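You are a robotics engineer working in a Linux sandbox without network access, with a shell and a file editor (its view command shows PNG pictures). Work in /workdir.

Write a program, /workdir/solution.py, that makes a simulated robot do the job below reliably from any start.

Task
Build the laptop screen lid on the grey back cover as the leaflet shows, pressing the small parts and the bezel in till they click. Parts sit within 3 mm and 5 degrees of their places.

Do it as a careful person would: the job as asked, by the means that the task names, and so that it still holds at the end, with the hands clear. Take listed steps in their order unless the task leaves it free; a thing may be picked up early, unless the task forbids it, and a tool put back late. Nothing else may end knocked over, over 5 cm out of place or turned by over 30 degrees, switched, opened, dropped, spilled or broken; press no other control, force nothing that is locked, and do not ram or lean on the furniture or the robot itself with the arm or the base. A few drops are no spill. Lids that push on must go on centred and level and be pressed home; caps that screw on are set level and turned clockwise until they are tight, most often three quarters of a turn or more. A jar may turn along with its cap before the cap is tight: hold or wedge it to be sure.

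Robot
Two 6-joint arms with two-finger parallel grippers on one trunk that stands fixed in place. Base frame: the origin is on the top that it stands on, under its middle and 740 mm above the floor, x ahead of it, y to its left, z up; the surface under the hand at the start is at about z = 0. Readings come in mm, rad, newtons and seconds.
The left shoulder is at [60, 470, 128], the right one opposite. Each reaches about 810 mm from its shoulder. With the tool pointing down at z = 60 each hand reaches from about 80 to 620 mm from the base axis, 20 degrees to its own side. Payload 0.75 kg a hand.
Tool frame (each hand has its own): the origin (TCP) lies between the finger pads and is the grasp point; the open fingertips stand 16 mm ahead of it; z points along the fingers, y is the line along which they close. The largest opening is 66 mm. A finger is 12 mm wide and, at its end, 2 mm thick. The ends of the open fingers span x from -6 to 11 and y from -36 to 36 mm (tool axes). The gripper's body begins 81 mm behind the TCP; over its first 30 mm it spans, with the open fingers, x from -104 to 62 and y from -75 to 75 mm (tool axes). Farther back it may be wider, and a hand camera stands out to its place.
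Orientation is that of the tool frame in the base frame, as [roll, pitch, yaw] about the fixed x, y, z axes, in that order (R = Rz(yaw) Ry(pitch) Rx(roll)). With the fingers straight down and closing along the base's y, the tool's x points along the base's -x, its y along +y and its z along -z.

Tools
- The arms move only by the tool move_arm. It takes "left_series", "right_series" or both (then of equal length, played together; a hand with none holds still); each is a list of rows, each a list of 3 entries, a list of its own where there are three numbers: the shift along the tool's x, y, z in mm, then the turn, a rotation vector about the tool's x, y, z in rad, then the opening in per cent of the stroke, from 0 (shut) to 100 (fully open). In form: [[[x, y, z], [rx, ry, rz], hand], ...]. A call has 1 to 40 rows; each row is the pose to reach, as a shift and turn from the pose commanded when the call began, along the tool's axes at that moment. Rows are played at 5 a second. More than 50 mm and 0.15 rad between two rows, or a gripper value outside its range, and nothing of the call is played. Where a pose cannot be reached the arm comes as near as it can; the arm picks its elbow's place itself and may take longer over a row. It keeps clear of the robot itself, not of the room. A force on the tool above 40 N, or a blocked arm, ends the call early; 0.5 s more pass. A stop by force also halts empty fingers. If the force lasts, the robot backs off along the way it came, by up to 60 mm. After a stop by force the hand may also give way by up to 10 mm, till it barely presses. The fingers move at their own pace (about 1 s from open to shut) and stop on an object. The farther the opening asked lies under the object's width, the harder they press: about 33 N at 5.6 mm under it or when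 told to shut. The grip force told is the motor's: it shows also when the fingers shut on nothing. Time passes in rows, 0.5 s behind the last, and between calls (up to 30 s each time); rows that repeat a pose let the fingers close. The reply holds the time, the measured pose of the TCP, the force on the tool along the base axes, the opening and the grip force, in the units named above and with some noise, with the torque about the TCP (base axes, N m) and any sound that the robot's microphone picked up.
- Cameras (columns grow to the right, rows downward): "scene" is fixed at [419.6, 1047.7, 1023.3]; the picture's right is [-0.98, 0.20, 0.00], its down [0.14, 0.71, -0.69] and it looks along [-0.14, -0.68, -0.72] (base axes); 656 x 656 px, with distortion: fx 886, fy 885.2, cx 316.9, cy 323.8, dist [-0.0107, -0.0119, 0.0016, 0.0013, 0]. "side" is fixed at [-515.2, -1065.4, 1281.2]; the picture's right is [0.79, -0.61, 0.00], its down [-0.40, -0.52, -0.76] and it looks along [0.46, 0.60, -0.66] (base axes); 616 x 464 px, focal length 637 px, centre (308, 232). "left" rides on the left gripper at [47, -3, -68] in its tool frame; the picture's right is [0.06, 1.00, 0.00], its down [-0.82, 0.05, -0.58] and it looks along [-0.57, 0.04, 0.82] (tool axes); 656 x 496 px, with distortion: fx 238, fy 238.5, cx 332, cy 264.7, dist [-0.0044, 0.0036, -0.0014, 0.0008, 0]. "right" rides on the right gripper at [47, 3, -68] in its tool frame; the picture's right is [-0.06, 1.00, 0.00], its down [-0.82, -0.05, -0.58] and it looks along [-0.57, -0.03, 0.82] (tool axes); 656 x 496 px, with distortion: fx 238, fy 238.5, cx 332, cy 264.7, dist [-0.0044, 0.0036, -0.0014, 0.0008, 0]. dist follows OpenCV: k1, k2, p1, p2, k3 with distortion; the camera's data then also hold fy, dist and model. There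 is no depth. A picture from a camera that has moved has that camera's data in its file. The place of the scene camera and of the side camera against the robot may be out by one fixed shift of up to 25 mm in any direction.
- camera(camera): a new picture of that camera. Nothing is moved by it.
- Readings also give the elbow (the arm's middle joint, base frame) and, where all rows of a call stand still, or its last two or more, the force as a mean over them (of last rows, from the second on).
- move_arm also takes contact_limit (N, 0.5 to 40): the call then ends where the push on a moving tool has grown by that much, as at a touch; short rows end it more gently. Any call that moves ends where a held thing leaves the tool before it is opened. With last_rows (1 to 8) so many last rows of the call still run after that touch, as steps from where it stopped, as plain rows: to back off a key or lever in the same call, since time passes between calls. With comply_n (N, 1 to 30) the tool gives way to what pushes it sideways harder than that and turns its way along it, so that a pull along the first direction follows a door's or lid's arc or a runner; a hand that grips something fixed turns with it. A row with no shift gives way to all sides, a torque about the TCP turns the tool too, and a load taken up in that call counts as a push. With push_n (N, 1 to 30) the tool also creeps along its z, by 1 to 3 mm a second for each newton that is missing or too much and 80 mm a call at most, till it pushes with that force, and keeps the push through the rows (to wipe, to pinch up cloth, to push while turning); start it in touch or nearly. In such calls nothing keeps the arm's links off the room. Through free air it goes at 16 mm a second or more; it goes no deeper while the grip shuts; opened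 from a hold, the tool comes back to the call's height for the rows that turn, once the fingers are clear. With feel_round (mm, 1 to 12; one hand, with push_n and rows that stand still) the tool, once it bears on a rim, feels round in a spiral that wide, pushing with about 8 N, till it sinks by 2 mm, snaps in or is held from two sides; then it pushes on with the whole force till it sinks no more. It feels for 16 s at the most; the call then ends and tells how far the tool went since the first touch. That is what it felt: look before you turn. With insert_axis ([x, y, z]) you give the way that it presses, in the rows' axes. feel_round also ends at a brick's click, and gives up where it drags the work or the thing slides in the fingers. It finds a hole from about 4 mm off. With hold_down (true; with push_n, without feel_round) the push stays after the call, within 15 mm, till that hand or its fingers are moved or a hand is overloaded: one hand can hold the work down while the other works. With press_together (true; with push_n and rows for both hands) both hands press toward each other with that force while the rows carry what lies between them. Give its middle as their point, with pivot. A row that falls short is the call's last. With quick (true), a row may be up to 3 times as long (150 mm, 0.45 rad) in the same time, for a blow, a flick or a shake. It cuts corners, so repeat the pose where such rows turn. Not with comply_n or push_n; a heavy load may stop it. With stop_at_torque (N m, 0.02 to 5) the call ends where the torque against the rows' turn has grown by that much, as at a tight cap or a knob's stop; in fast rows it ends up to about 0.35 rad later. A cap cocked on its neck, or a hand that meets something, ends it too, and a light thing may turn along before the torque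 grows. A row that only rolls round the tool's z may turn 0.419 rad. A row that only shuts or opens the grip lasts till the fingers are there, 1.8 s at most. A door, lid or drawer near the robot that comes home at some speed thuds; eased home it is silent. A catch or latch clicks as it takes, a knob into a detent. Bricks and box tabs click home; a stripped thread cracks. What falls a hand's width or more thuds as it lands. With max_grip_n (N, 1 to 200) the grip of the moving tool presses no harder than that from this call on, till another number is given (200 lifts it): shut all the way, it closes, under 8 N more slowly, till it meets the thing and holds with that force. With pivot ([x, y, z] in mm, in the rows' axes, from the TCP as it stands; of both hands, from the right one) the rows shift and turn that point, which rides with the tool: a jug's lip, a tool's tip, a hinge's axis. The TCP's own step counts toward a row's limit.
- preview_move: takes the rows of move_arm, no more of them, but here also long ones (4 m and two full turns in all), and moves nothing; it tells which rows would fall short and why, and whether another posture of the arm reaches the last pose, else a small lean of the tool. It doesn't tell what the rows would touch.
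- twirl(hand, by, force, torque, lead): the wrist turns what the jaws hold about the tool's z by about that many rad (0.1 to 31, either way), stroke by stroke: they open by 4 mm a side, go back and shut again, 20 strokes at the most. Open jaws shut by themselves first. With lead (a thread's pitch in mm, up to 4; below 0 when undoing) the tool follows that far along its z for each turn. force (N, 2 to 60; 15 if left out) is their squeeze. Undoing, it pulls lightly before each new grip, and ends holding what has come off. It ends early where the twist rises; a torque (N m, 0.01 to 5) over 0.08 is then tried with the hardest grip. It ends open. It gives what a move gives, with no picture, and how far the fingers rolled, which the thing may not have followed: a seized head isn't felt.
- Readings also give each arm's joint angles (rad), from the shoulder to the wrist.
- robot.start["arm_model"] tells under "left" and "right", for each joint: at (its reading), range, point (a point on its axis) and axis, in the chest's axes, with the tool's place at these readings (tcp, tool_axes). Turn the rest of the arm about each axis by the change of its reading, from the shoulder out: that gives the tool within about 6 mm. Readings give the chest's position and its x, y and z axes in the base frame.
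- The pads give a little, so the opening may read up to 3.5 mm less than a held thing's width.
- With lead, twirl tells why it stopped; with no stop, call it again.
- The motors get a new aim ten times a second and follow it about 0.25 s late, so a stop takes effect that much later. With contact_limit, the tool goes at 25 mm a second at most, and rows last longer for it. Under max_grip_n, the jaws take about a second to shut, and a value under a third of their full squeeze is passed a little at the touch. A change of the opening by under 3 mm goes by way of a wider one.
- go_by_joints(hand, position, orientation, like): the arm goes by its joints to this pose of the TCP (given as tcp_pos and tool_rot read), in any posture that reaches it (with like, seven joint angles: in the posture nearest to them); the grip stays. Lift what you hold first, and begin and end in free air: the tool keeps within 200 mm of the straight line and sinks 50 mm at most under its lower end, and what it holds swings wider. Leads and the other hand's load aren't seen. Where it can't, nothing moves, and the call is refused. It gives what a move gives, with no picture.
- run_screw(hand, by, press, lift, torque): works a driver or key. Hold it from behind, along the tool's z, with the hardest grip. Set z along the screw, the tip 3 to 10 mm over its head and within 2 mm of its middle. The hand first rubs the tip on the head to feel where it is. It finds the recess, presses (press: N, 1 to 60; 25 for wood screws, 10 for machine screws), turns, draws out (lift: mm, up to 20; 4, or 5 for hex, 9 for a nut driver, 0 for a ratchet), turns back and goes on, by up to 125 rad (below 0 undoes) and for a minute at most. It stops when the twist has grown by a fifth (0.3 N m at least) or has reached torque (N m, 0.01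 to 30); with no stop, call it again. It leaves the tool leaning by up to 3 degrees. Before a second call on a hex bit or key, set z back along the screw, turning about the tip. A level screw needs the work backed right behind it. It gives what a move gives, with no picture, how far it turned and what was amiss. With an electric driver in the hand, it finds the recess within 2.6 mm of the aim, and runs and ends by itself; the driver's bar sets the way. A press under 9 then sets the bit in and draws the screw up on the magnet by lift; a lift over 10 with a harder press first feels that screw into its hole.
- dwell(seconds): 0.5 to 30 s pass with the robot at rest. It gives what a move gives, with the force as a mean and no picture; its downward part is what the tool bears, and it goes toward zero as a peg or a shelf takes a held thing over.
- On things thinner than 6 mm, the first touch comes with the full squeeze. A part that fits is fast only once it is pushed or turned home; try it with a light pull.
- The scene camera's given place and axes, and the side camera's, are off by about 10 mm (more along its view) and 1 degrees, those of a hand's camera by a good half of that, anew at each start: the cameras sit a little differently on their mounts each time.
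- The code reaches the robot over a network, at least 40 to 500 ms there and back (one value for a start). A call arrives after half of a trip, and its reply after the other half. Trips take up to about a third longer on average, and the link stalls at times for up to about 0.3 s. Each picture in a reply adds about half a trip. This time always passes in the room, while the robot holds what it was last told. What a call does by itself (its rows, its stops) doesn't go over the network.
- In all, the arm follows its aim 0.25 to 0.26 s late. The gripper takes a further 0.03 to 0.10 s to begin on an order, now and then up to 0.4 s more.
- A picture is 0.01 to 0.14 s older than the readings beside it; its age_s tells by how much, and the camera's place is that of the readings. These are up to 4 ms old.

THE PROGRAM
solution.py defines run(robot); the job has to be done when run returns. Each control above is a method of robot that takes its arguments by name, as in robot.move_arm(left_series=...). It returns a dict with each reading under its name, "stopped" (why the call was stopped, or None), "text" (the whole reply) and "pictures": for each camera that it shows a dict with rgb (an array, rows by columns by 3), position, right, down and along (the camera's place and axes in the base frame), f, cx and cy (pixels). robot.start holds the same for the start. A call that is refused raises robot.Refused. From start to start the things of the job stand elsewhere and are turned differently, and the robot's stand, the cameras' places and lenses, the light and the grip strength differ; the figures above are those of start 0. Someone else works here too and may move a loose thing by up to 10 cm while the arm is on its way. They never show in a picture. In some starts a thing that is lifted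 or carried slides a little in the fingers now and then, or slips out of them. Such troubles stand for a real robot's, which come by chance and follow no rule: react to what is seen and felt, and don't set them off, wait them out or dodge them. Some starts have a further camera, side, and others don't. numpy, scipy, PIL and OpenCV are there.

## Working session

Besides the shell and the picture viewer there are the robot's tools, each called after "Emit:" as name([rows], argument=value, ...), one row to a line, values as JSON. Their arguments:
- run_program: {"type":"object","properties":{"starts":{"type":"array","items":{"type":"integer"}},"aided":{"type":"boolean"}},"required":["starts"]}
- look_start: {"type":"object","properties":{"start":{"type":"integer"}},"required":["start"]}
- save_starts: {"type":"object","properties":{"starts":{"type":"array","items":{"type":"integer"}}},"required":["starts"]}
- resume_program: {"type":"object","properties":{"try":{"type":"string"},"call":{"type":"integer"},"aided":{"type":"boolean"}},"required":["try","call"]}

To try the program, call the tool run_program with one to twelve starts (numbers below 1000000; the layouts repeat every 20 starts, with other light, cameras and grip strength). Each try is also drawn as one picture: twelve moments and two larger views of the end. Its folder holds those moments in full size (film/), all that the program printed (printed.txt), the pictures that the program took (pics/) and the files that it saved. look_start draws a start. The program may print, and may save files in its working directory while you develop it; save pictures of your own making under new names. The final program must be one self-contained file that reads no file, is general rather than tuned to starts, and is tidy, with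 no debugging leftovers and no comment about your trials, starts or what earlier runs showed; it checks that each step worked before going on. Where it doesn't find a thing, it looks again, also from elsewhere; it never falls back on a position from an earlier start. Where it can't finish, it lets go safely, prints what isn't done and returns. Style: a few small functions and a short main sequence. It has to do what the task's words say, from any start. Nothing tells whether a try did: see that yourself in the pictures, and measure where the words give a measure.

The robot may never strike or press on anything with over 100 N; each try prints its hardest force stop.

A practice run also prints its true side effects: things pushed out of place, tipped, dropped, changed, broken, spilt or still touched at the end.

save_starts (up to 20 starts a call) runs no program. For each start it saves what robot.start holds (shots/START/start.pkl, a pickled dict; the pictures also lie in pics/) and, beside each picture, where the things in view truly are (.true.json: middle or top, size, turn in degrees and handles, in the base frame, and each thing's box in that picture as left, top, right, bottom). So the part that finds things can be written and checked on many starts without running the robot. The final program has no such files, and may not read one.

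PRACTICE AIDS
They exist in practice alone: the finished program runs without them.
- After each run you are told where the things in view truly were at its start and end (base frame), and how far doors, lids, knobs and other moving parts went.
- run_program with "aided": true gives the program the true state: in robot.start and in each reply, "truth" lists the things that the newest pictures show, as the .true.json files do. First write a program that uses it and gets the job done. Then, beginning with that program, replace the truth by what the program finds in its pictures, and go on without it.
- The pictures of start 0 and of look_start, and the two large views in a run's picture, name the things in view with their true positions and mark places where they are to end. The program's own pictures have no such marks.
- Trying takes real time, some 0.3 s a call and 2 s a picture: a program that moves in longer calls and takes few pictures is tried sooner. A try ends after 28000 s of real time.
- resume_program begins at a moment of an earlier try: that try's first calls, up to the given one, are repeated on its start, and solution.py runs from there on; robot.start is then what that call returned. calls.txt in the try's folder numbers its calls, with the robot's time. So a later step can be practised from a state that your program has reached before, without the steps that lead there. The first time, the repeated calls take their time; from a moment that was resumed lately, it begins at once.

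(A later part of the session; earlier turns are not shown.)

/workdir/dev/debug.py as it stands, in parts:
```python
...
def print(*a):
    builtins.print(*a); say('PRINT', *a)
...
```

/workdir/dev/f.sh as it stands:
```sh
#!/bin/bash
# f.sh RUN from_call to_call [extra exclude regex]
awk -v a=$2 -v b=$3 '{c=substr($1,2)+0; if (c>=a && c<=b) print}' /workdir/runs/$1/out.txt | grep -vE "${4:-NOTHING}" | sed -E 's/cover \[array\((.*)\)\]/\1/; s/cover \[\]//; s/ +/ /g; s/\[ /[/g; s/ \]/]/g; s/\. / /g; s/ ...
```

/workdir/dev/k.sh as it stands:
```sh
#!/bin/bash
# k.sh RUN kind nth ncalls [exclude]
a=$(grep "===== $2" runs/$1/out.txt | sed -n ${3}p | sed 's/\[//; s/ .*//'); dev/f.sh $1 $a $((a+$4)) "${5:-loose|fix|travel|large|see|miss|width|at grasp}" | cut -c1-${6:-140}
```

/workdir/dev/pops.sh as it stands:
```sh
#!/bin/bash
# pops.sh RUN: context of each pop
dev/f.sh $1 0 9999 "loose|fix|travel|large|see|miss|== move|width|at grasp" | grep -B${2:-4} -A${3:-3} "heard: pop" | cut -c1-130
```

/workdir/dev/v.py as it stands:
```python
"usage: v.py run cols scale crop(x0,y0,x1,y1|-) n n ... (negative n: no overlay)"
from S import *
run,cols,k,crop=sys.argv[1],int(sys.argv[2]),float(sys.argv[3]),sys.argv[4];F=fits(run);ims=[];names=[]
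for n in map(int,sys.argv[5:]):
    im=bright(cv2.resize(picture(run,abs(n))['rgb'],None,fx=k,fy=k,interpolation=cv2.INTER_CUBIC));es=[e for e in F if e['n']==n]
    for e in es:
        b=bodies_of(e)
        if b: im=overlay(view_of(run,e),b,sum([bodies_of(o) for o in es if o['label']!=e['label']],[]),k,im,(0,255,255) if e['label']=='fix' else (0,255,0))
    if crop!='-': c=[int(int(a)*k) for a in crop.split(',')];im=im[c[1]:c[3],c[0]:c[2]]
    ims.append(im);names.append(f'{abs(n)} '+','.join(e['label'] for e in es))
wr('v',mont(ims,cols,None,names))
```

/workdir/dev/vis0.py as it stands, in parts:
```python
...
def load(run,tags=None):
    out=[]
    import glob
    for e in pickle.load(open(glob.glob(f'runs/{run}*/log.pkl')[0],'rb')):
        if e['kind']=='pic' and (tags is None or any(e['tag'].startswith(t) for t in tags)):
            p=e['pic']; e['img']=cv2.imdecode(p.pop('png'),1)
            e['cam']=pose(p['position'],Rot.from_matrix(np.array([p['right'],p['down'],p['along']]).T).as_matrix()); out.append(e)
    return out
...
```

View /workdir/view/v.png

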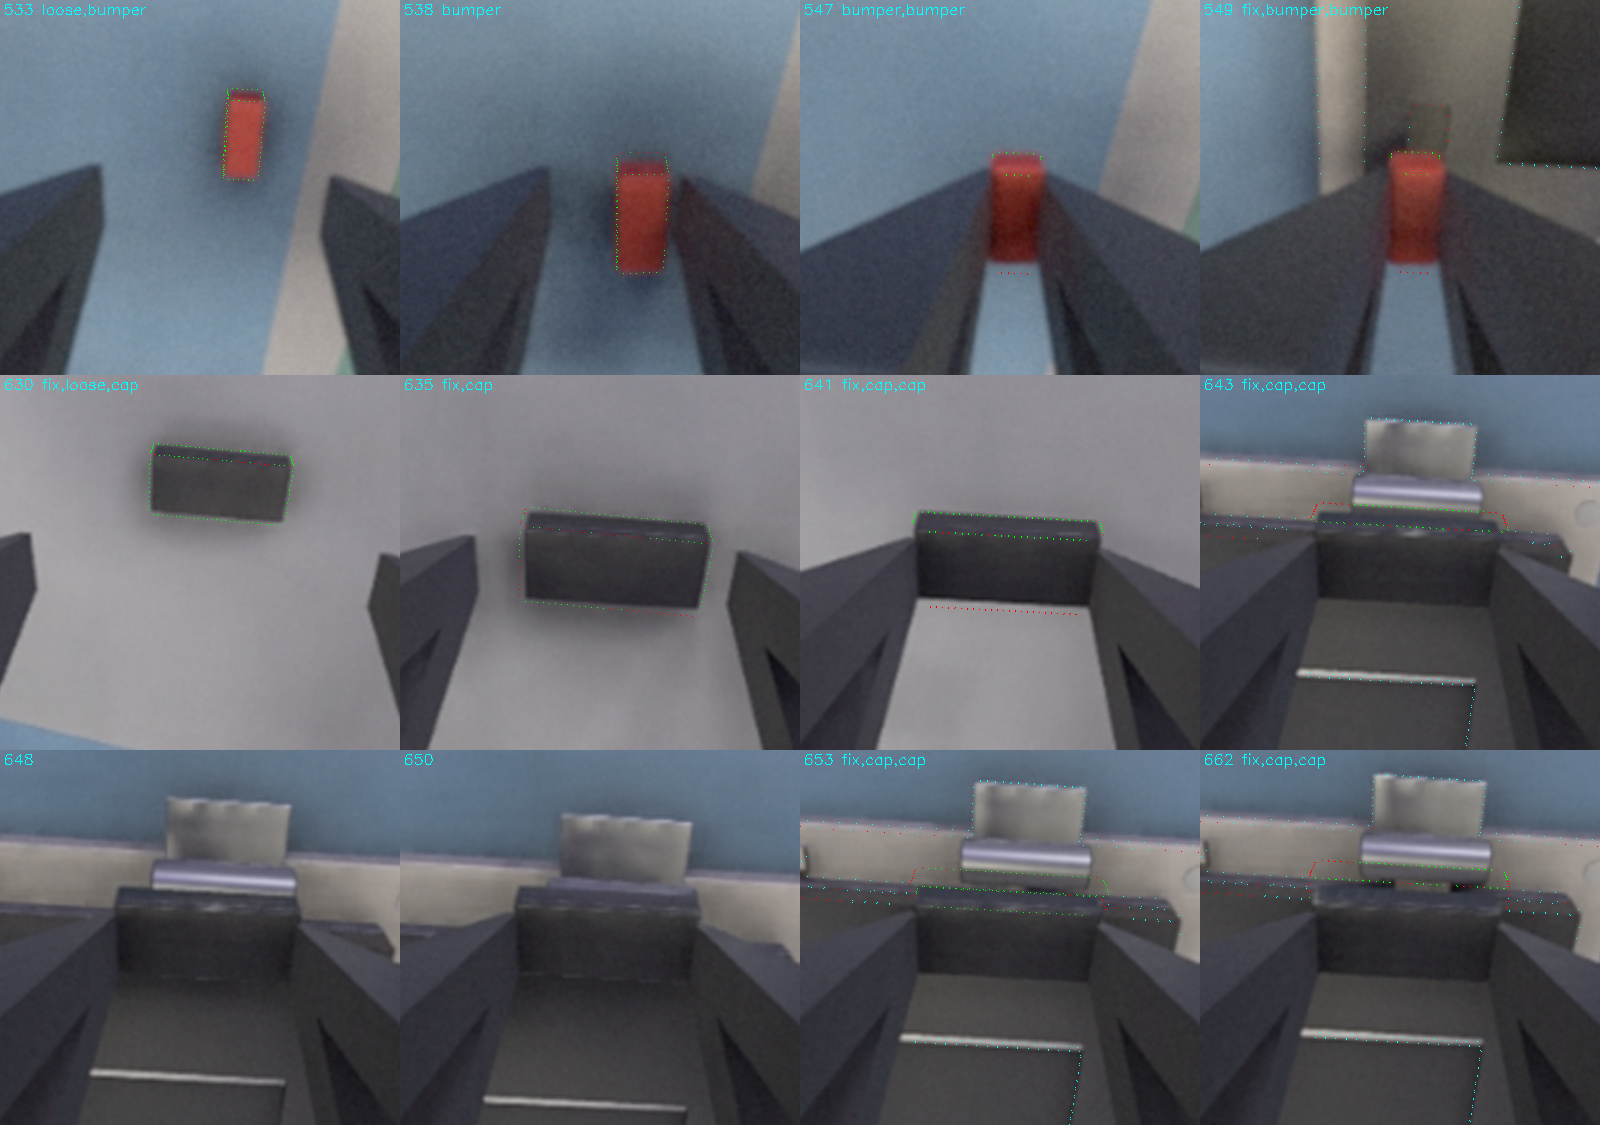

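```bash
cd /workdir
dev/k.sh 017_start7 micro 1 40; grep "microphone" runs/017_start7/out.txt | grep TRUE | tail -1; dev/pops.sh 017_start7 3 1; for s in 0 1 2 15; do echo "### $s"; dev/f.sh 017_start$s 0 9999 "loose|fix|large|see|miss" | grep -B4 "TEXT.*left the tool" | cut -c1-150; done
```

```text
[196] TRUE aerial [92 84 9 0 0 0] tilt 0 [9.0, 16.0] est-true [0.2 1.1 1.4] 
[196] ===== microphone
[196] == move microphone right 3.0 grasp [-1 0 4 0 20 0] from [330.2 -453.6 -0.1 0 0 109.6] to [453.6 12.8 9 0 0 179.6]
[206] TRUE microphone [-29 -421 28 0 0 114] tilt 0 [28.0, 34.0] est-true [0.9 -0.5 -0] 
[208] TRUE microphone [90 47 35 0 0 180] tilt 1 [35.0, 41.0] est-true [-0.7 1 -0.5] 
[211] TRUE microphone [92 46 17 0 0 180] tilt 1 [17.0, 23.0] est-true [-0.1 0.9 -0.6] 
[212] press 0 [-0.5 -0.4 1.1 -0.1 0.8 0.1] [-1.9, -3.3, 3.4] 14.9
[213] TOUCH microphone [-0.4 -0.2 1 -0.2 0.9 0]
[213] TRUE microphone [91 45 10 0 0 180] tilt 1 [10.0, 17.0] est-true [0 0.9 0] 
[214] press 3 [-0.1 0.1 0.9 -0.3 0.7 0.1] [-2.5, -2.8, 6.4] 14.9
[215] press 6 [0 0.2 0.7 -0.7 0.7 0.2] [-2.7, -3.5, 13.5] 14.9
[222] poke [91.4 46.1 15] 0 [-0.9 -0.9 3.1 -0.3 -0.1 -0.6] [-3.1, -4.9, 2.9]
[223] poke [91.4 46.1 15] 3 [-0.7 -0.6 2.7 -0.4 -0.2 -0.6] [0.1, 0.3, 6.7]
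[224] TEXT heard: snap
[224] poke [91.4 46.1 15] 6 [-0.8 -0.9 2 -0.6 -0.1 -0.6] [0.4, -0.6, 12.9]
[226] TRUE microphone [91 46 9 0 0 -161] tilt 4 [9.0, 17.0] est-true [0.4 -0.1 1.1] 
[226] ===== webcam
[226] == move webcam left 2.9 grasp [-0 -1.6 4.6 0 30 90] from [239.2 167.2 -0 0 -0 75.7] to [453.3 -33.3 9 0 0 -0.4]
[236] TRUE webcam [-124 200 28 0 0 76] tilt 0 [28.0, 34.0] est-true [-1.5 0 -2.3] 
[226 449s]  TRUE microphone [  91.   46.    9.    0.    0. -161.] tilt 4 [9.0, 17.0] est-true [ 0.4 -0.1  1.1] cover [array([0., 0.])]
[402] poke [-86 0 18.1] 3 [0.3 0.2 -1.7 -0.2 -0.3 0.3] [-1.0, 0.0, 4.5]
[403] TEXT heard: snap
[403] poke [-86 0 18.1] 7 [0.1 0.6 -2.2 -0.2 -0.3 0.3] [-1.9, -4.1, 16.5]
[405] TEXT heard: pop, pop
[405] TRUE bezel [0 0 10 0 0 0] tilt 0 [10.0, 20.0] est-true [-0.5 -0.8 0.5] [1., 0]
### 0
[357] at grasp [-0 -0.4 -0.6 -0.2 -0.1 0.1] bias [0.5 0.9 -1 -0.5 0.3 0.7]
[358] width 31.5
[360] TRUE bezel [13 -356 40 0 0 91] tilt 0 [40.0, 50.0] est-true [3.1 0.5 -0.9] 
[360] travel right [283.2 58.7 41.3 0.4 10.1 -92.3] [-9 -9 -3 7 -4 29]
[361] TEXT stopped in row 40 (right hand): the held thing left the tool; the commanded pose is now the measured one
--
[514] TRUE bezel [2 8 44 0 0 0] tilt 0 [44.0, 54.0] est-true [-1.3 -3.1 0.5] [1., 0]
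[514] travel right [282.9 52.9 42.9 0.6 -11 87.7] [17]
[515] travel left [378 235.5 93.6 0 -25 -92.2] [49]
[518] TRUE bezel [2 5 39 0 0 0] tilt 1 [39.0, 51.0] est-true [-0.5 0.1 1.1] [1., 0]
[520] TEXT stopped in row 2 (right hand): the held thing left the tool; the commanded pose is now the measured one
--
[536] TRUE bezel [0 0 29 0 0 1] tilt 2 [29.0, 45.0] est-true [-1.4 -1.2 3.5] 
[536] travel left [282.8 59.2 40.8 1.4 -1 -92.1] [11 30]
[537] travel right [362.6 -123.8 97.4 0 -25 87.8] [64]
[540] TRUE bezel [-1 1 28 0 0 0] tilt 1 [28.0, 42.0] est-true [-0.4 -0.9 2.2] 
[541] TEXT stopped in row 5 (left hand): the held thing left the tool; the commanded pose is now the measured one
### 1
[381] at grasp [-0.6 0 0.5 -0.1 0.2 0.1] bias [-0.4 0.2 1.4 0.8 0.3 -1.4]
[382] width 31.7
[384] TRUE bezel [30 -416 32 0 0 150] tilt 2 [32.0, 50.0] est-true [-1.7 -2.6 3.9] 
[384] travel right [284.4 -49.9 40.3 -0.2 10.1 92.6] [-4 7 4 21]
[386] TEXT stopped in row 15 (right hand): the held thing left the tool; the commanded pose is now the measured one
### 2
[94] at grasp [-0.2 -0.7 0 -0.3 0.3 -0] bias [0 0.2 0 -0.7 0.2 0.6]
[95] width 25.0
[97] TRUE right hinge [151 -136 28 0 0 90] tilt 0 [28.0, 37.0] est-true [-0.2 0.9 1.2] 
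[97] travel right [266.3 -166.2 36.2 0.2 -1.7 -176.1] [22]
[98] TEXT stopped in row 9 (right hand): the held thing left the tool; the commanded pose is now the measured one
### 15
[98] at grasp [0.1 0.7 -0.6 -0.1 0.1 -0.4] bias [0.7 -0.6 -0.1 0.1 -0.3 1.3]
[99] width 1.0
[101] TRUE panel [-116 342 28 0 0 -35] tilt 4 [28.0, 70.0] est-true [0.2 -0 9.9] 
[101] travel left [410.4 510.7 32.8 -1 0.3 -28.8] [18]
[102] TEXT stopped in row 9 (left hand): the held thing left the tool; the commanded pose is now the measured one
```

```bash
cd /workdir && awk '$4=="camera" && $1>212 && $1<300 {printf $1" "}' runs/017_start7/calls.txt; dev/f.sh 017_start7 236 290 "loose|travel|large|miss|see|fix|at gr|width" | cut -c1-100 | grep -v TRUE;  python3 dev/v.py 017_start7 4 1.5 200,80,460,400 -213 -220 -238 -241 2>&1 | tail -1
```

```text
213 220 230 233 236 239 247 249 251 259 266 269 272 274 278 280 286 289 294 297 [250] press 0 [-1 0.3 0.8 -0.2 0.2 -0.4] [-5.1, 4.1, 3.1] 7.7
[251] TOUCH webcam [-0.8 0.4 0.8 -0.1 0.3 -0.3]
[252] press 3 [-0.2 0.3 0.7 -0.2 0.3 -0.2] [-5.9, 5.5, 7.2] 7.9
[253] press 6 [0.2 -0.2 0.8 -0.7 0.6 0] [-2.7, 3.7, 14.1] 7.7
[261] poke [91.4 0 15.1] 0 [0.4 0.6 3 -0.5 -0.5 -0.4] [-1.0, -0.7, 2.5]
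[262] TEXT heard: snap
[262] poke [91.4 0 15.1] 3 [0 0.1 1.8 -0.6 -0.3 -0.4] [-4.6, -5.2, 6.2]
[264] ===== catch
[264] == move catch right 0.0 grasp [0 0 2.6 0 0 -90] from [404.7 -262.4 -0.3 0 0 116.8] to [453 -79
[279] press 0 [0.4 0.3 1 -0.2 0.2 0.2] [0.1, -0.3, 3.6] 7.7
[280] TOUCH catch [0.5 0.4 1 -0.1 0.2 0.2]
[281] TEXT heard: snap
[281] press 3 [0.2 0.6 -0 -0.1 0.3 0.2] [-4.5, -2.6, 8.1] 7.7
[284] ===== clip
[284] == move clip right 1.7 grasp [0.5 -0 4.3 0 10 180] from [330.2 -339.2 -0.2 -0 -0 106.5] to [27
ValueError: 238 is not in list
```

```bash
cd /workdir && python3 dev/v.py 017_start7 4 1.4 180,30,480,400 -220 -239 -247 -251 -259 -274 -278 -280 2>&1 | tail -1
```

```text
(no output)
```

View /workdir/view/v.png

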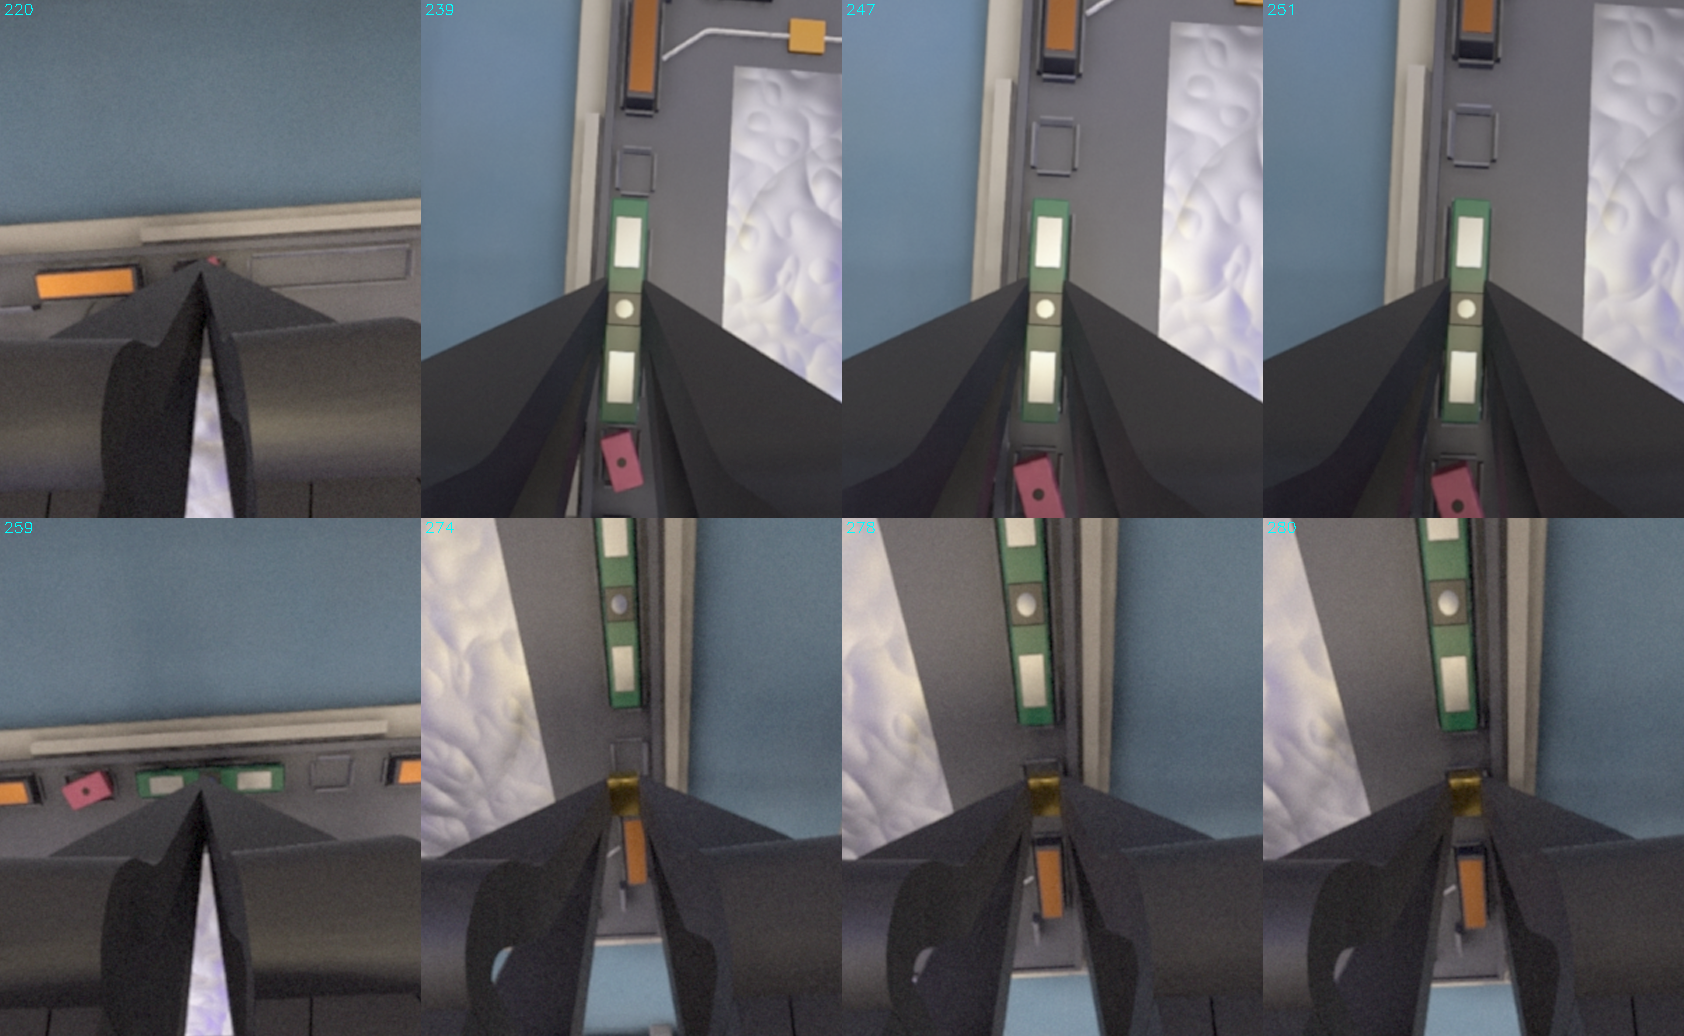

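```bash
cd /workdir; cat dev/slides.py | head -40
```

```text
"true pose of held things in the tips' frame, per hold"
from S import *
for d in sorted(glob.glob(f'/workdir/runs/{sys.argv[1]}_*')):
    run=os.path.basename(d); F={}
    for e in fits(run):
        if e['label']=='fix': F.setdefault(e['n'],e)
    try: c=pickle.load(open(d+'/check.pkl','rb'))
    except Exception: continue
    M=dict(zip(('left','right'),[a['mount'] for a in c['arms']]));row=[];side=None;holds=0
    for l in open(d+'/out.txt'):
        if '== move' in l or 'END' in l or '] press' in l:
            if len(row)>1:
                holds+=1;D=np.array([r[1]-row[0][1] for r in row]);D[:,3]=wrap(D[:,3],180)
                if (abs(D)>[float(sys.argv[2])]*3+[3]).any(): print(run,kind,' '.join(f'{r[0]}:{x[0]:.0f},{x[1]:.0f},{x[2]:.0f},{x[3]:.0f}/{r[2]}' for r,x in zip(row[:6],D)))
            row=[];side=re.search(r'(left|right) [\d.]+ grasp',l)[1] if '== move' in l else None
        m=re.match(r'\[(\d+).*TRUE (.*?) \[(.*?)\] tilt (\d+)',l)
        if m and side:
            n=int(m[1]);e=[F[k] for k in (n,n-1) if k in F and F[k]['side']==side]
            if e:
                kind=m[2];p=np.array(m[3].split(),float);T=M[side]@inv(e[0]['camera'])@e[0]['bodies'][0][1]@flat(*p[:3],rad(p[5]));row.append((n,np.r_[T[:3,3],np.degrees(yaw_of(T))],int(m[4])))
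    print(run,holds,end='; ')
```

```bash
cd /workdir && dev/k.sh 017_start4 clip 2 420 "fix|travel|large|miss|loose|see bezel|see panel" 170 | awk 'NR<45'; grep loose runs/017_start4/out.txt | head -1 | cut -c1-900
```

```text
[305] ===== clip
[343] == move bezel right 0.7 grasp [-86 0 6 0 0 -90] from [327.4 -372.4 13.3 -0.2 0.1 87.8] to [386.2 -430.1 8 0 0 87.8]
[350] at grasp [-0.9 -0.3 0.7 0.2 0.5 -0.1] bias [-0.3 -1.6 0.6 0.9 3.3 0.6]
[351] width 31.6
[353] TRUE bezel [14 -364 39 0 0 90] tilt 0 [39.0, 48.0] est-true [3.2 -0.2 1.7] 
[356] press 0 [-1.9 0.5 0.4 0.4 1.2 -0.5] [-0.5, 0.5, 2.3] 31.3
[357] press 2 [-2.7 0.9 -1.2 0.5 1.6 -0.5] [-2.7, -0.2, 4.3] 31.3
[405] PRINT no clip was found
[443] == move clip right 0.1 grasp [0 0 3.6 0 0 90] from [251.1 -269.5 0 0 0 -0.3] to [239.7 50.9 9 0 0 -2.2]
[445] see clip 445 0.41/17 [-4 3.2 0 -0 -0 -0.2] [-68.9 -261.7 0 -0 0 1.7]
[448] see clip 448 0.32/18 [-0.4 1.4 0 -0 -0 2.7] [-68.9 -261.7 0 -0 0 1.7]
[449] at grasp [0.2 -0.6 0.2 -0.3 0.3 0.1] bias [-0.1 -2.2 0.3 1.3 4.2 -0.4]
[450] width 16.2
[450] PRINT the clip is not in the fingers as it should be
[454] == move clip right 1.5 grasp [0 0 3.6 0 0 0] from [244.7 -266.5 -0.1 -0.2 0 -0.6] to [239.7 50.9 9 0 0 -2.2]
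[456] see clip 456 0.43/18 [3.1 -1 -0 0 0 -0.3] [-68.2 -263 -0.1 -0.2 0 1.4]
[456] == move clip right 1.6 grasp [0 0 3.6 0 0 90] from [247.8 -267.6 -0.1 -0.2 0 -0.9] to [239.7 50.9 9 0 0 -2.2]
[458] see clip 458 0.42/17 [-0.5 0.9 0 0 -0 0.2] [-68.7 -262 -0.1 -0.2 0 1.5]
[458] == move clip right 1.5 grasp [0 0 3.6 0 0 0] from [247.3 -266.6 -0.1 -0.2 0 -0.7] to [239.7 50.9 9 0 0 -2.2]
[460] see clip 460 0.41/17 [-0 -1.6 -0 0 0 -1.2] [-68.7 -263.6 -0.1 -0.2 0 0.4]
[464] see clip 464 0.32/17 [0 3.5 0 -0 -0 0.7] [-68.7 -263.6 -0.1 -0.2 0 0.4]
[465] at grasp [-0.5 -0.4 0.3 -0.3 0.3 -0.2] bias [-0.4 -2 0.2 0.9 5 1.4]
[466] width 15.9
[466] PRINT the clip is not in the fingers as it should be
[470] == move clip right 1.6 grasp [0 0 3.6 0 0 90] from [245 -268.2 -0.2 -0.5 0.1 -1.8] to [239.7 50.9 9 0 0 -2.2]
[472] see clip 472 0.42/17 [2.5 1.6 0 -0 -0 0.8] [-68.5 -262 -0.2 -0.5 0.1 1.3]
[472] == move clip right 1.5 grasp [0 0 3.6 0 0 180] from [247.5 -266.6 -0.2 -0.5 0.1 -1] to [239.7 50.9 9 0 0 -2.2]
[474] see clip 474 0.36/15 [-4.3 -1.4 0 0 -0 -0.1] [-68.5 -262 -0.2 -0.5 0.1 1.3]
[474] PRINT the clip is not where it was seen
[556] PRINT no clip was found
[594] == move clip right 1.6 grasp [0 0 3.6 0 0 90] from [250.4 -269.5 0 -0 0 -0.3] to [239.7 50.9 9 0 0 -2.2]
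[596] see clip 596 0.46/25 [8.8 -1.6 0 0 -0 -1.1] [-56.6 -266.1 0 0 -0 0.8]
[598] TEXT stopped in row 3 (right hand): the force on the tool passed its limit at 40 N 
[598] PRINT the right arm was stopped: stopped in row 3 (right hand): the force on the tool passed its limit at 40 N 
[599] == move clip right 1.6 grasp [0 0 3.6 0 0 -90] from [259.2 -271.1 0 0 -0 -1.4] to [239.7 50.9 9 0 0 177.8]
[601] see clip 601 0.28/11 [0.1 0.7 0 0 -0 -0.2] [-56.6 -266.1 0 0 -0 0.8]
[601] PRINT the clip is not where it was seen
[683] PRINT no clip was found
[60 138s] loose [5, 7, 9] aerial -75,-236 3.5~1; aerial 78,225 3.3~1; bezel 16,-364 1.0~1; bumper 7,-247 2.9~0; bumper 175,235 2.6~1; cap -209,55 1.9~3; cap -148,-46 1.8~1; catch 48,-345 1.8~0; clip -203,-113 1.7~2; left hinge 152,133 4.8~3; long bar -17,498 1.2; microphone -156,-235 2.3~2; panel -23,144 1.0~1; right hinge 152,-132 4.6~3; short bar -69,-348 1.9; short bar -68,345 1.8; short bar 102,-369 1.6; short bar 103,344 1.6; webcam -222,198 1.8~2
```

```bash
cd /workdir; dev/k.sh 017_start15 "right hinge" 1 330 "fix|large|miss|loose|see bezel|see panel|travel|at grasp|width|poke" 150 | awk 'NR<60'; grep loose runs/017_start15/out.txt | head -1 | cut -c1-900
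```

```text
[88] ===== right hinge
[92] == move panel left 0.4 grasp [3 85.3 7 0 0 0] from [245.5 254.1 11.9 1.3 -2.5 -34.1] to [366 437.9 0 0 0 -29]
[101] TRUE panel [-116 342 28 0 0 -35] tilt 4 [28.0, 70.0] est-true [0.2 -0 9.9] 
[102] TEXT stopped in row 9 (left hand): the held thing left the tool; the commanded pose is now the measured one
[102] PRINT the left arm was stopped: stopped in row 9 (left hand): the held thing left the tool; the commanded pose is now the measured one
[112] == move panel left 4.5 grasp [3 -85.3 7 0 0 180] from [277.1 283.4 12 3.2 -4.8 -33.9] to [379.3 531.2 0 0 0 -89]
[128] TRUE panel [-84 369 30 0 0 -34] tilt 5 [30.0, 75.0] est-true [0.5 0.6 11.7] 
[133] press 0 [-2.1 -10.1 3.6 -2.7 0 -0.2] [0.2, -0.2, 0.9] 1.0
[134] press 2 [-0.9 -13.4 5.4 -3.7 -0.7 -0.4] [2.4, 0.1, 1.5] 1.0
[181] == move bezel right 2.8 grasp [-86 0 6 0 0 -90] from [387.6 -461.5 10.2 -0.3 -1.2 90.1] to [364 -564.5 8 0 0 121]
[190] TRUE bezel [16 -378 35 0 0 89] tilt 1 [35.0, 49.0] est-true [2.5 -0.1 3.1] 
[193] press 0 [-1 -0.4 1.3 0.3 0.9 -0] [-1.1, 0.8, 2.0] 31.5
[194] press 2 [-1.5 -0 -0.1 0.4 1.1 -0] [-1.1, -0.2, 3.4] 31.5
[242] PRINT no right hinge was found
[280] == move bezel right 0.8 grasp [-86 0 6 0 0 90] from [359.3 -563.8 7.1 -2.4 -3.4 120.8] to [364 -459.5 8 0 0 -179]
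[291] TRUE bezel [-12 -485 24 0 0 120] tilt 4 [24.0, 56.0] est-true [-1.4 -0.9 11.6] 
[294] press 0 [-0.8 -1.2 4.3 -0.2 0.5 -0] [-4.1, 0.6, 10.3] 31.5
[295] press 2 [0.1 -1.3 4.5 -0.3 0.4 -0] [-1.4, -0.1, 7.3] 31.5
[303] == move right hinge right 3.9 grasp [-22.1 0 4.5 0 30 0] from [620.8 -371.4 0.6 -0 0 177.5] to [278.6 -195.6 9 0 0 1]
[305] see right hinge 305 0.70/170 [-0.1 0.1 -0 -0 0 -0.7] [252 -292.4 -0.2 0 -0 176.6]
[307] see right hinge 307 0.65/161 [0.2 0 0 -0 0 -0.1] [252.2 -292.4 -0.2 0.1 -0 176.5]
[311] see right hinge 311 0.78/122 [-0.8 0.3 -0.3 0.1 -0.1 -0.2] [251.8 -291.5 26 -0.4 0.2 176.4]
[311] TRUE right hinge [250.7 -290.8 26 0 0 177] tilt 0 [26.0, 35.0] est-true [1 -0.7 0] 
[313] see right hinge 313 0.77/120 [0.1 0.1 0.2 0.2 -0.5 0.1] [-87.8 -111.2 33 -0.1 -0.3 0.1]
[313] TRUE right hinge [-90 -111 33 0 0 0] tilt 1 [33.0, 45.0] est-true [2.2 -0.2 -0] 
[317] see right hinge 317 0.77/121 [-0.1 0 0.2 0.2 -0.3 0] [-87.5 -111.3 18.8 0.8 -0.5 0.5]
[317] TRUE right hinge [-90.1 -111.6 20 0 0 1] tilt 2 [20.0, 32.0] est-true [2.6 0.3 -1.2] 
[319] see right hinge 319 0.81/127 [-0 -0 -0 0.2 0 -0] [-87.8 -110.7 20.1 1.2 -0.3 0]
[319] TRUE right hinge [-91 -111 21 0 0 0] tilt 1 [21.0, 34.0] est-true [3.2 0.3 -0.9] 
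[320] press 0 [-0.7 -0.5 0.1 0.2 0.9 -0] [-1.6, -1.2, 3.3] 24.8
[321] see right hinge 321 0.74/97 [0.8 -0.1 1.9 -0.2 -4.8 -0.3] [-90 -112.4 12.3 -0.8 -4.2 -0.8]
[321] TRUE right hinge [-93 -112 10 0 0 0] tilt 7 [10.0, 37.0] est-true [3 -0.4 2.3] 
[321] TOUCH right hinge [-0.7 -0.4 3.3 -0.7 -4.3 -0.8]
[322] press 1.5 [-0.4 -0.2 1.7 -0.8 -4.3 -0.9] [0.3, 0.1, 4.9] 24.8
[326] see right hinge 326 0.70/178 [-0.8 0.1 5.7 -0.3 -0.4 0.1] [-90.1 -111.9 14.7 -0.3 -0.4 0.1]
[326] SITS right hinge 0.7 [-0.8 0.1 5.7 -0.3 -0.4 0.1]
[326] TRUE right hinge [-91.1 -112.6 9 0 0 1] tilt 3 [9.0, 26.0] est-true [1 0.8 5.7] 
[326] PRINT the right hinge does not sit in its seat
[326] == move right hinge right 0.0 grasp [-20.5 0 2.5 0 0 180] from [277.8 -195.5 14.7 -0.3 -0.4 1.1] to [278.6 -195.6 9 0 0 1]
[328] see right hinge 328 0.41/83 [0 0.4 0 0 0 1.3] [-75.3 -113.7 9.3 0 0 2]
[330] TEXT heard: snap
[333] see right hinge 333 0.26/45 [0.1 -0.3 0.1 0 0 1.1] [-75.3 -113.7 9.3 0 0 2]
[340] PRINT the right hinge is not in the fingers as it should be
[343] == move right hinge right 3.7 grasp [-19.5 -0 3.9 0 20 180] from [279.1 -195.1 8.9 0 -0 1] to [278.6 -195.6 9 0 0 1]
[345] see right hinge 345 0.80/186 [0 0 0 0 -0 0] [-88.9 -111.7 9 0.1 -0 0.2]
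[347] see right hinge 347 0.85/182 [-0.1 -0 -0 0 -0 -0.3] [-89 -111.7 9 0.1 -0 -0]
[352] see right hinge 352 0.83/186 [-0.2 0.2 -1.4 0.3 3.5 0.3] [-90.3 -114.3 31.7 -0.2 3.9 0.4]
[352] TRUE right hinge [-90 -114 21 0 0 0] tilt 5 [21.0, 44.0] est-true [-0.3 -0.3 10.7] [-2., -2]
[354] see right hinge 354 0.85/216 [-0.2 -0 -1 0.3 2.5 -0.1] [-92.1 -113.2 25.5 -1.1 3.8 -0.1]
[354] TRUE right hinge [-92 -113 21 0 0 0] tilt 4 [21.0, 41.0] est-true [-0.1 -0.2 4.5] [-2., -1]
[359] see right hinge 359 0.83/216 [-0.3 0 -1.3 0.2 3.4 0.2] [-91.1 -111.8 18.1 1.2 3 -0.1]
[359] TRUE right hinge [-89 -110 15 0 0 0] tilt 4 [15.0, 33.0] est-true [-2.1 -1.8 3.1] [0., 1]
[363] see right hinge 363 0.81/219 [-0.2 0 -1.1 0.2 2.8 0.2] [-92.2 -112.5 20.2 1.5 2.7 0.1]
[363] TRUE right hinge [-87 -109 17 0 0 0] tilt 3 [17.0, 35.0] est-true [-5.2 -3.5 3.2] [1., 3]
[366] see right hinge 366 0.83/224 [-0.1 0.1 -0.7 0.1 1.7 0.3] [-88.6 -111.6 11.3 2.3 1.1 0.4]
[366] TRUE right hinge [-84.1 -106.6 18 0 0 1] tilt 2 [18.0, 33.0] est-true [-4.5 -5 -6.7] [4., 6]
[370] see right hinge 370 0.80/225 [-0.3 0 -1 0.1 2.5 0.1] [-88.8 -111.5 16 0.9 2.7 0.4]
[370] TRUE right hinge [-85 -105 24 0 0 0] tilt 4 [24.0, 42.0] est-true [-3.8 -6.5 -8] [4., 6]
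[372] see right hinge 372 0.78/227 [-0.3 0 -1.2 -0 2.8 0.1] [-89.6 -111.1 16.3 1.2 3.1 0]
[60 146s] loose [5, 7, 9] aerial 126,-366 3.5~1; aerial 54,252 3.3~0; bezel 15,-378 1.0~0; bumper -21,-321 2.6~2; cap -230,-15 1.9~0; cap -85,222 1.4~0; catch -253,-112 1.9~2; clip 22,-191 1.5~1; clip 120,199 1.3~1; left hinge 152,132 3.3~4; long bar 100,-340 1.4; long bar -68,-338 1.1; microphone 9,-442 2.3~2; panel -115,341 1.0~1; short bar 101,343 1.8
```

View /workdir/runs/017_start15/film.png

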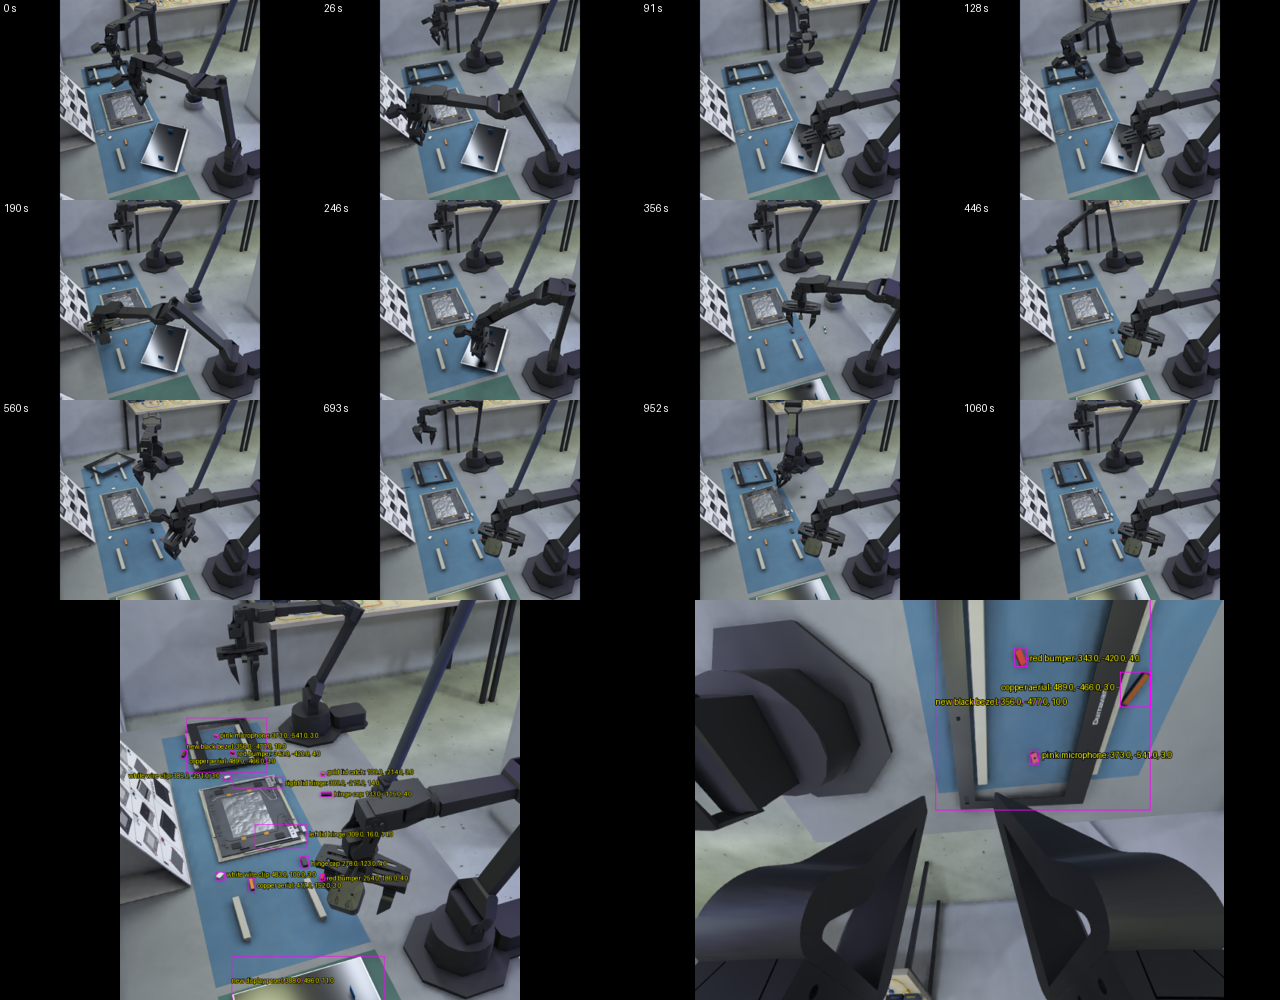

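```bash
cd /workdir; python3 - <<'E'
import json,glob,collections
D=collections.defaultdict(set)
for f in glob.glob('shots/*/pics/*.true.json')+glob.glob('runs/017_start15/pics/*.true.json'):
    j=json.load(open(f)); L=j if isinstance(j,list) else j.get('things',j.get('truth'))
    for t in L:
        if 'leaflet' in t['name'] and 'screen' not in t['name']: D[f.split('/')[1]].add((t['name'],tuple(t['centre']),tuple(t.get('size',())),t['yaw']))
for k in sorted(D): print(k,D[k])
E
ls runs/017_start15 runs/017_start15/film; grep -n "travel left" runs/017_start15/out.txt | awk '{$1="";print}' | sed -E 's/ +/ /g' | awk 'NR>13 && NR<36' | cut -c1-100
```

```text
runs/017_start15:
calls.txt
check.pkl
film
film.png
fits.pkl
out.txt
pics
printed.txt
settle.pkl
solution.py

runs/017_start15/film:
00_0s.png
01_26s.png
02_91s.png
03_128s.png
04_190s.png
05_246s.png
06_356s.png
07_446s.png
08_560s.png
09_693s.png
10_952s.png
11_1060s.png
 67s] travel left [364.6 -2.1 110. 0. 10. 71. ] [75.]
 71s] travel left [275. 470. 200. 0. 0. 91.7] [99.]
 180s] travel left [515.5 71.5 44.1 -0. 20. 91.2] [32.]
 196s] travel left [ 254.4 28.2 37.2 -0.5 21.2 -179.6] [ 2. 21.]
 226s] travel left [247.3 480.1 202.1 -0.3 -0.1 2.2] [32.]
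 233s] travel left [447.1 479.4 202.9 -0.1 -0. 1.1] [134.]
 236s] travel left [295.3 323.2 61. 1.3 -2.5 -34.1] [28.]
 250s] travel left [410.4 510.7 32.8 -1. 0.3 -28.8] [18.]
 253s] travel left [329.3 342.9 153.9 0. 0. -25.6] [105.]
 256s] travel left [327.1 343. 153.6 0.2 0.1 48.8] [115.]
 261s] travel left [ 329.7 340.5 153.9 0. 0. -100.1] [116.]
 268s] travel left [246.2 479. 203.4 0. 0.1 2.4] [123.]
 274s] travel left [446.1 480. 202.9 -0. -0.1 1. ] [133.]
 277s] travel left [231.6 210.8 54.5 -3.2 4.8 146.1] [27.]
 305s] travel left [294.1 526. 33. -1. -0. 90.8] [-12. -13. 12. 17.]
 339s] travel left [279.2 285.6 153.9 0. 0. -40.5] [35.]
 344s] travel left [275.9 287. 153.7 -0. -0. 34. ] [142.]
 349s] travel left [ 278.8 283. 153.9 -0.1 0. -115. ] [142.]
 356s] travel left [265.6 407.1 212. 0. 0. 34.6] [138.]
 363s] travel left [108.4 260.5 212. 0. 0. -25.4] [138.]
 367s] travel left [142.1 114.4 212. 0. 0. -25.4] [137.]
 369s] travel left [331.2 225.8 212. 0. 0. 9.6] [157.]
```

```bash
cd /workdir && awk '$4=="camera" && $1>88 && $1<170 {printf $1" "}' runs/017_start15/calls.txt; python3 dev/v.py 017_start15 3 .75 - -13 -92 -112 -138 -158 -156 2>&1 | tail -1
```

```text
90 92 94 97 101 104 106 108 110 112 114 119 128 138 140 142 144 146 148 150 152 154 156 158 160 162 165 167 169 
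```

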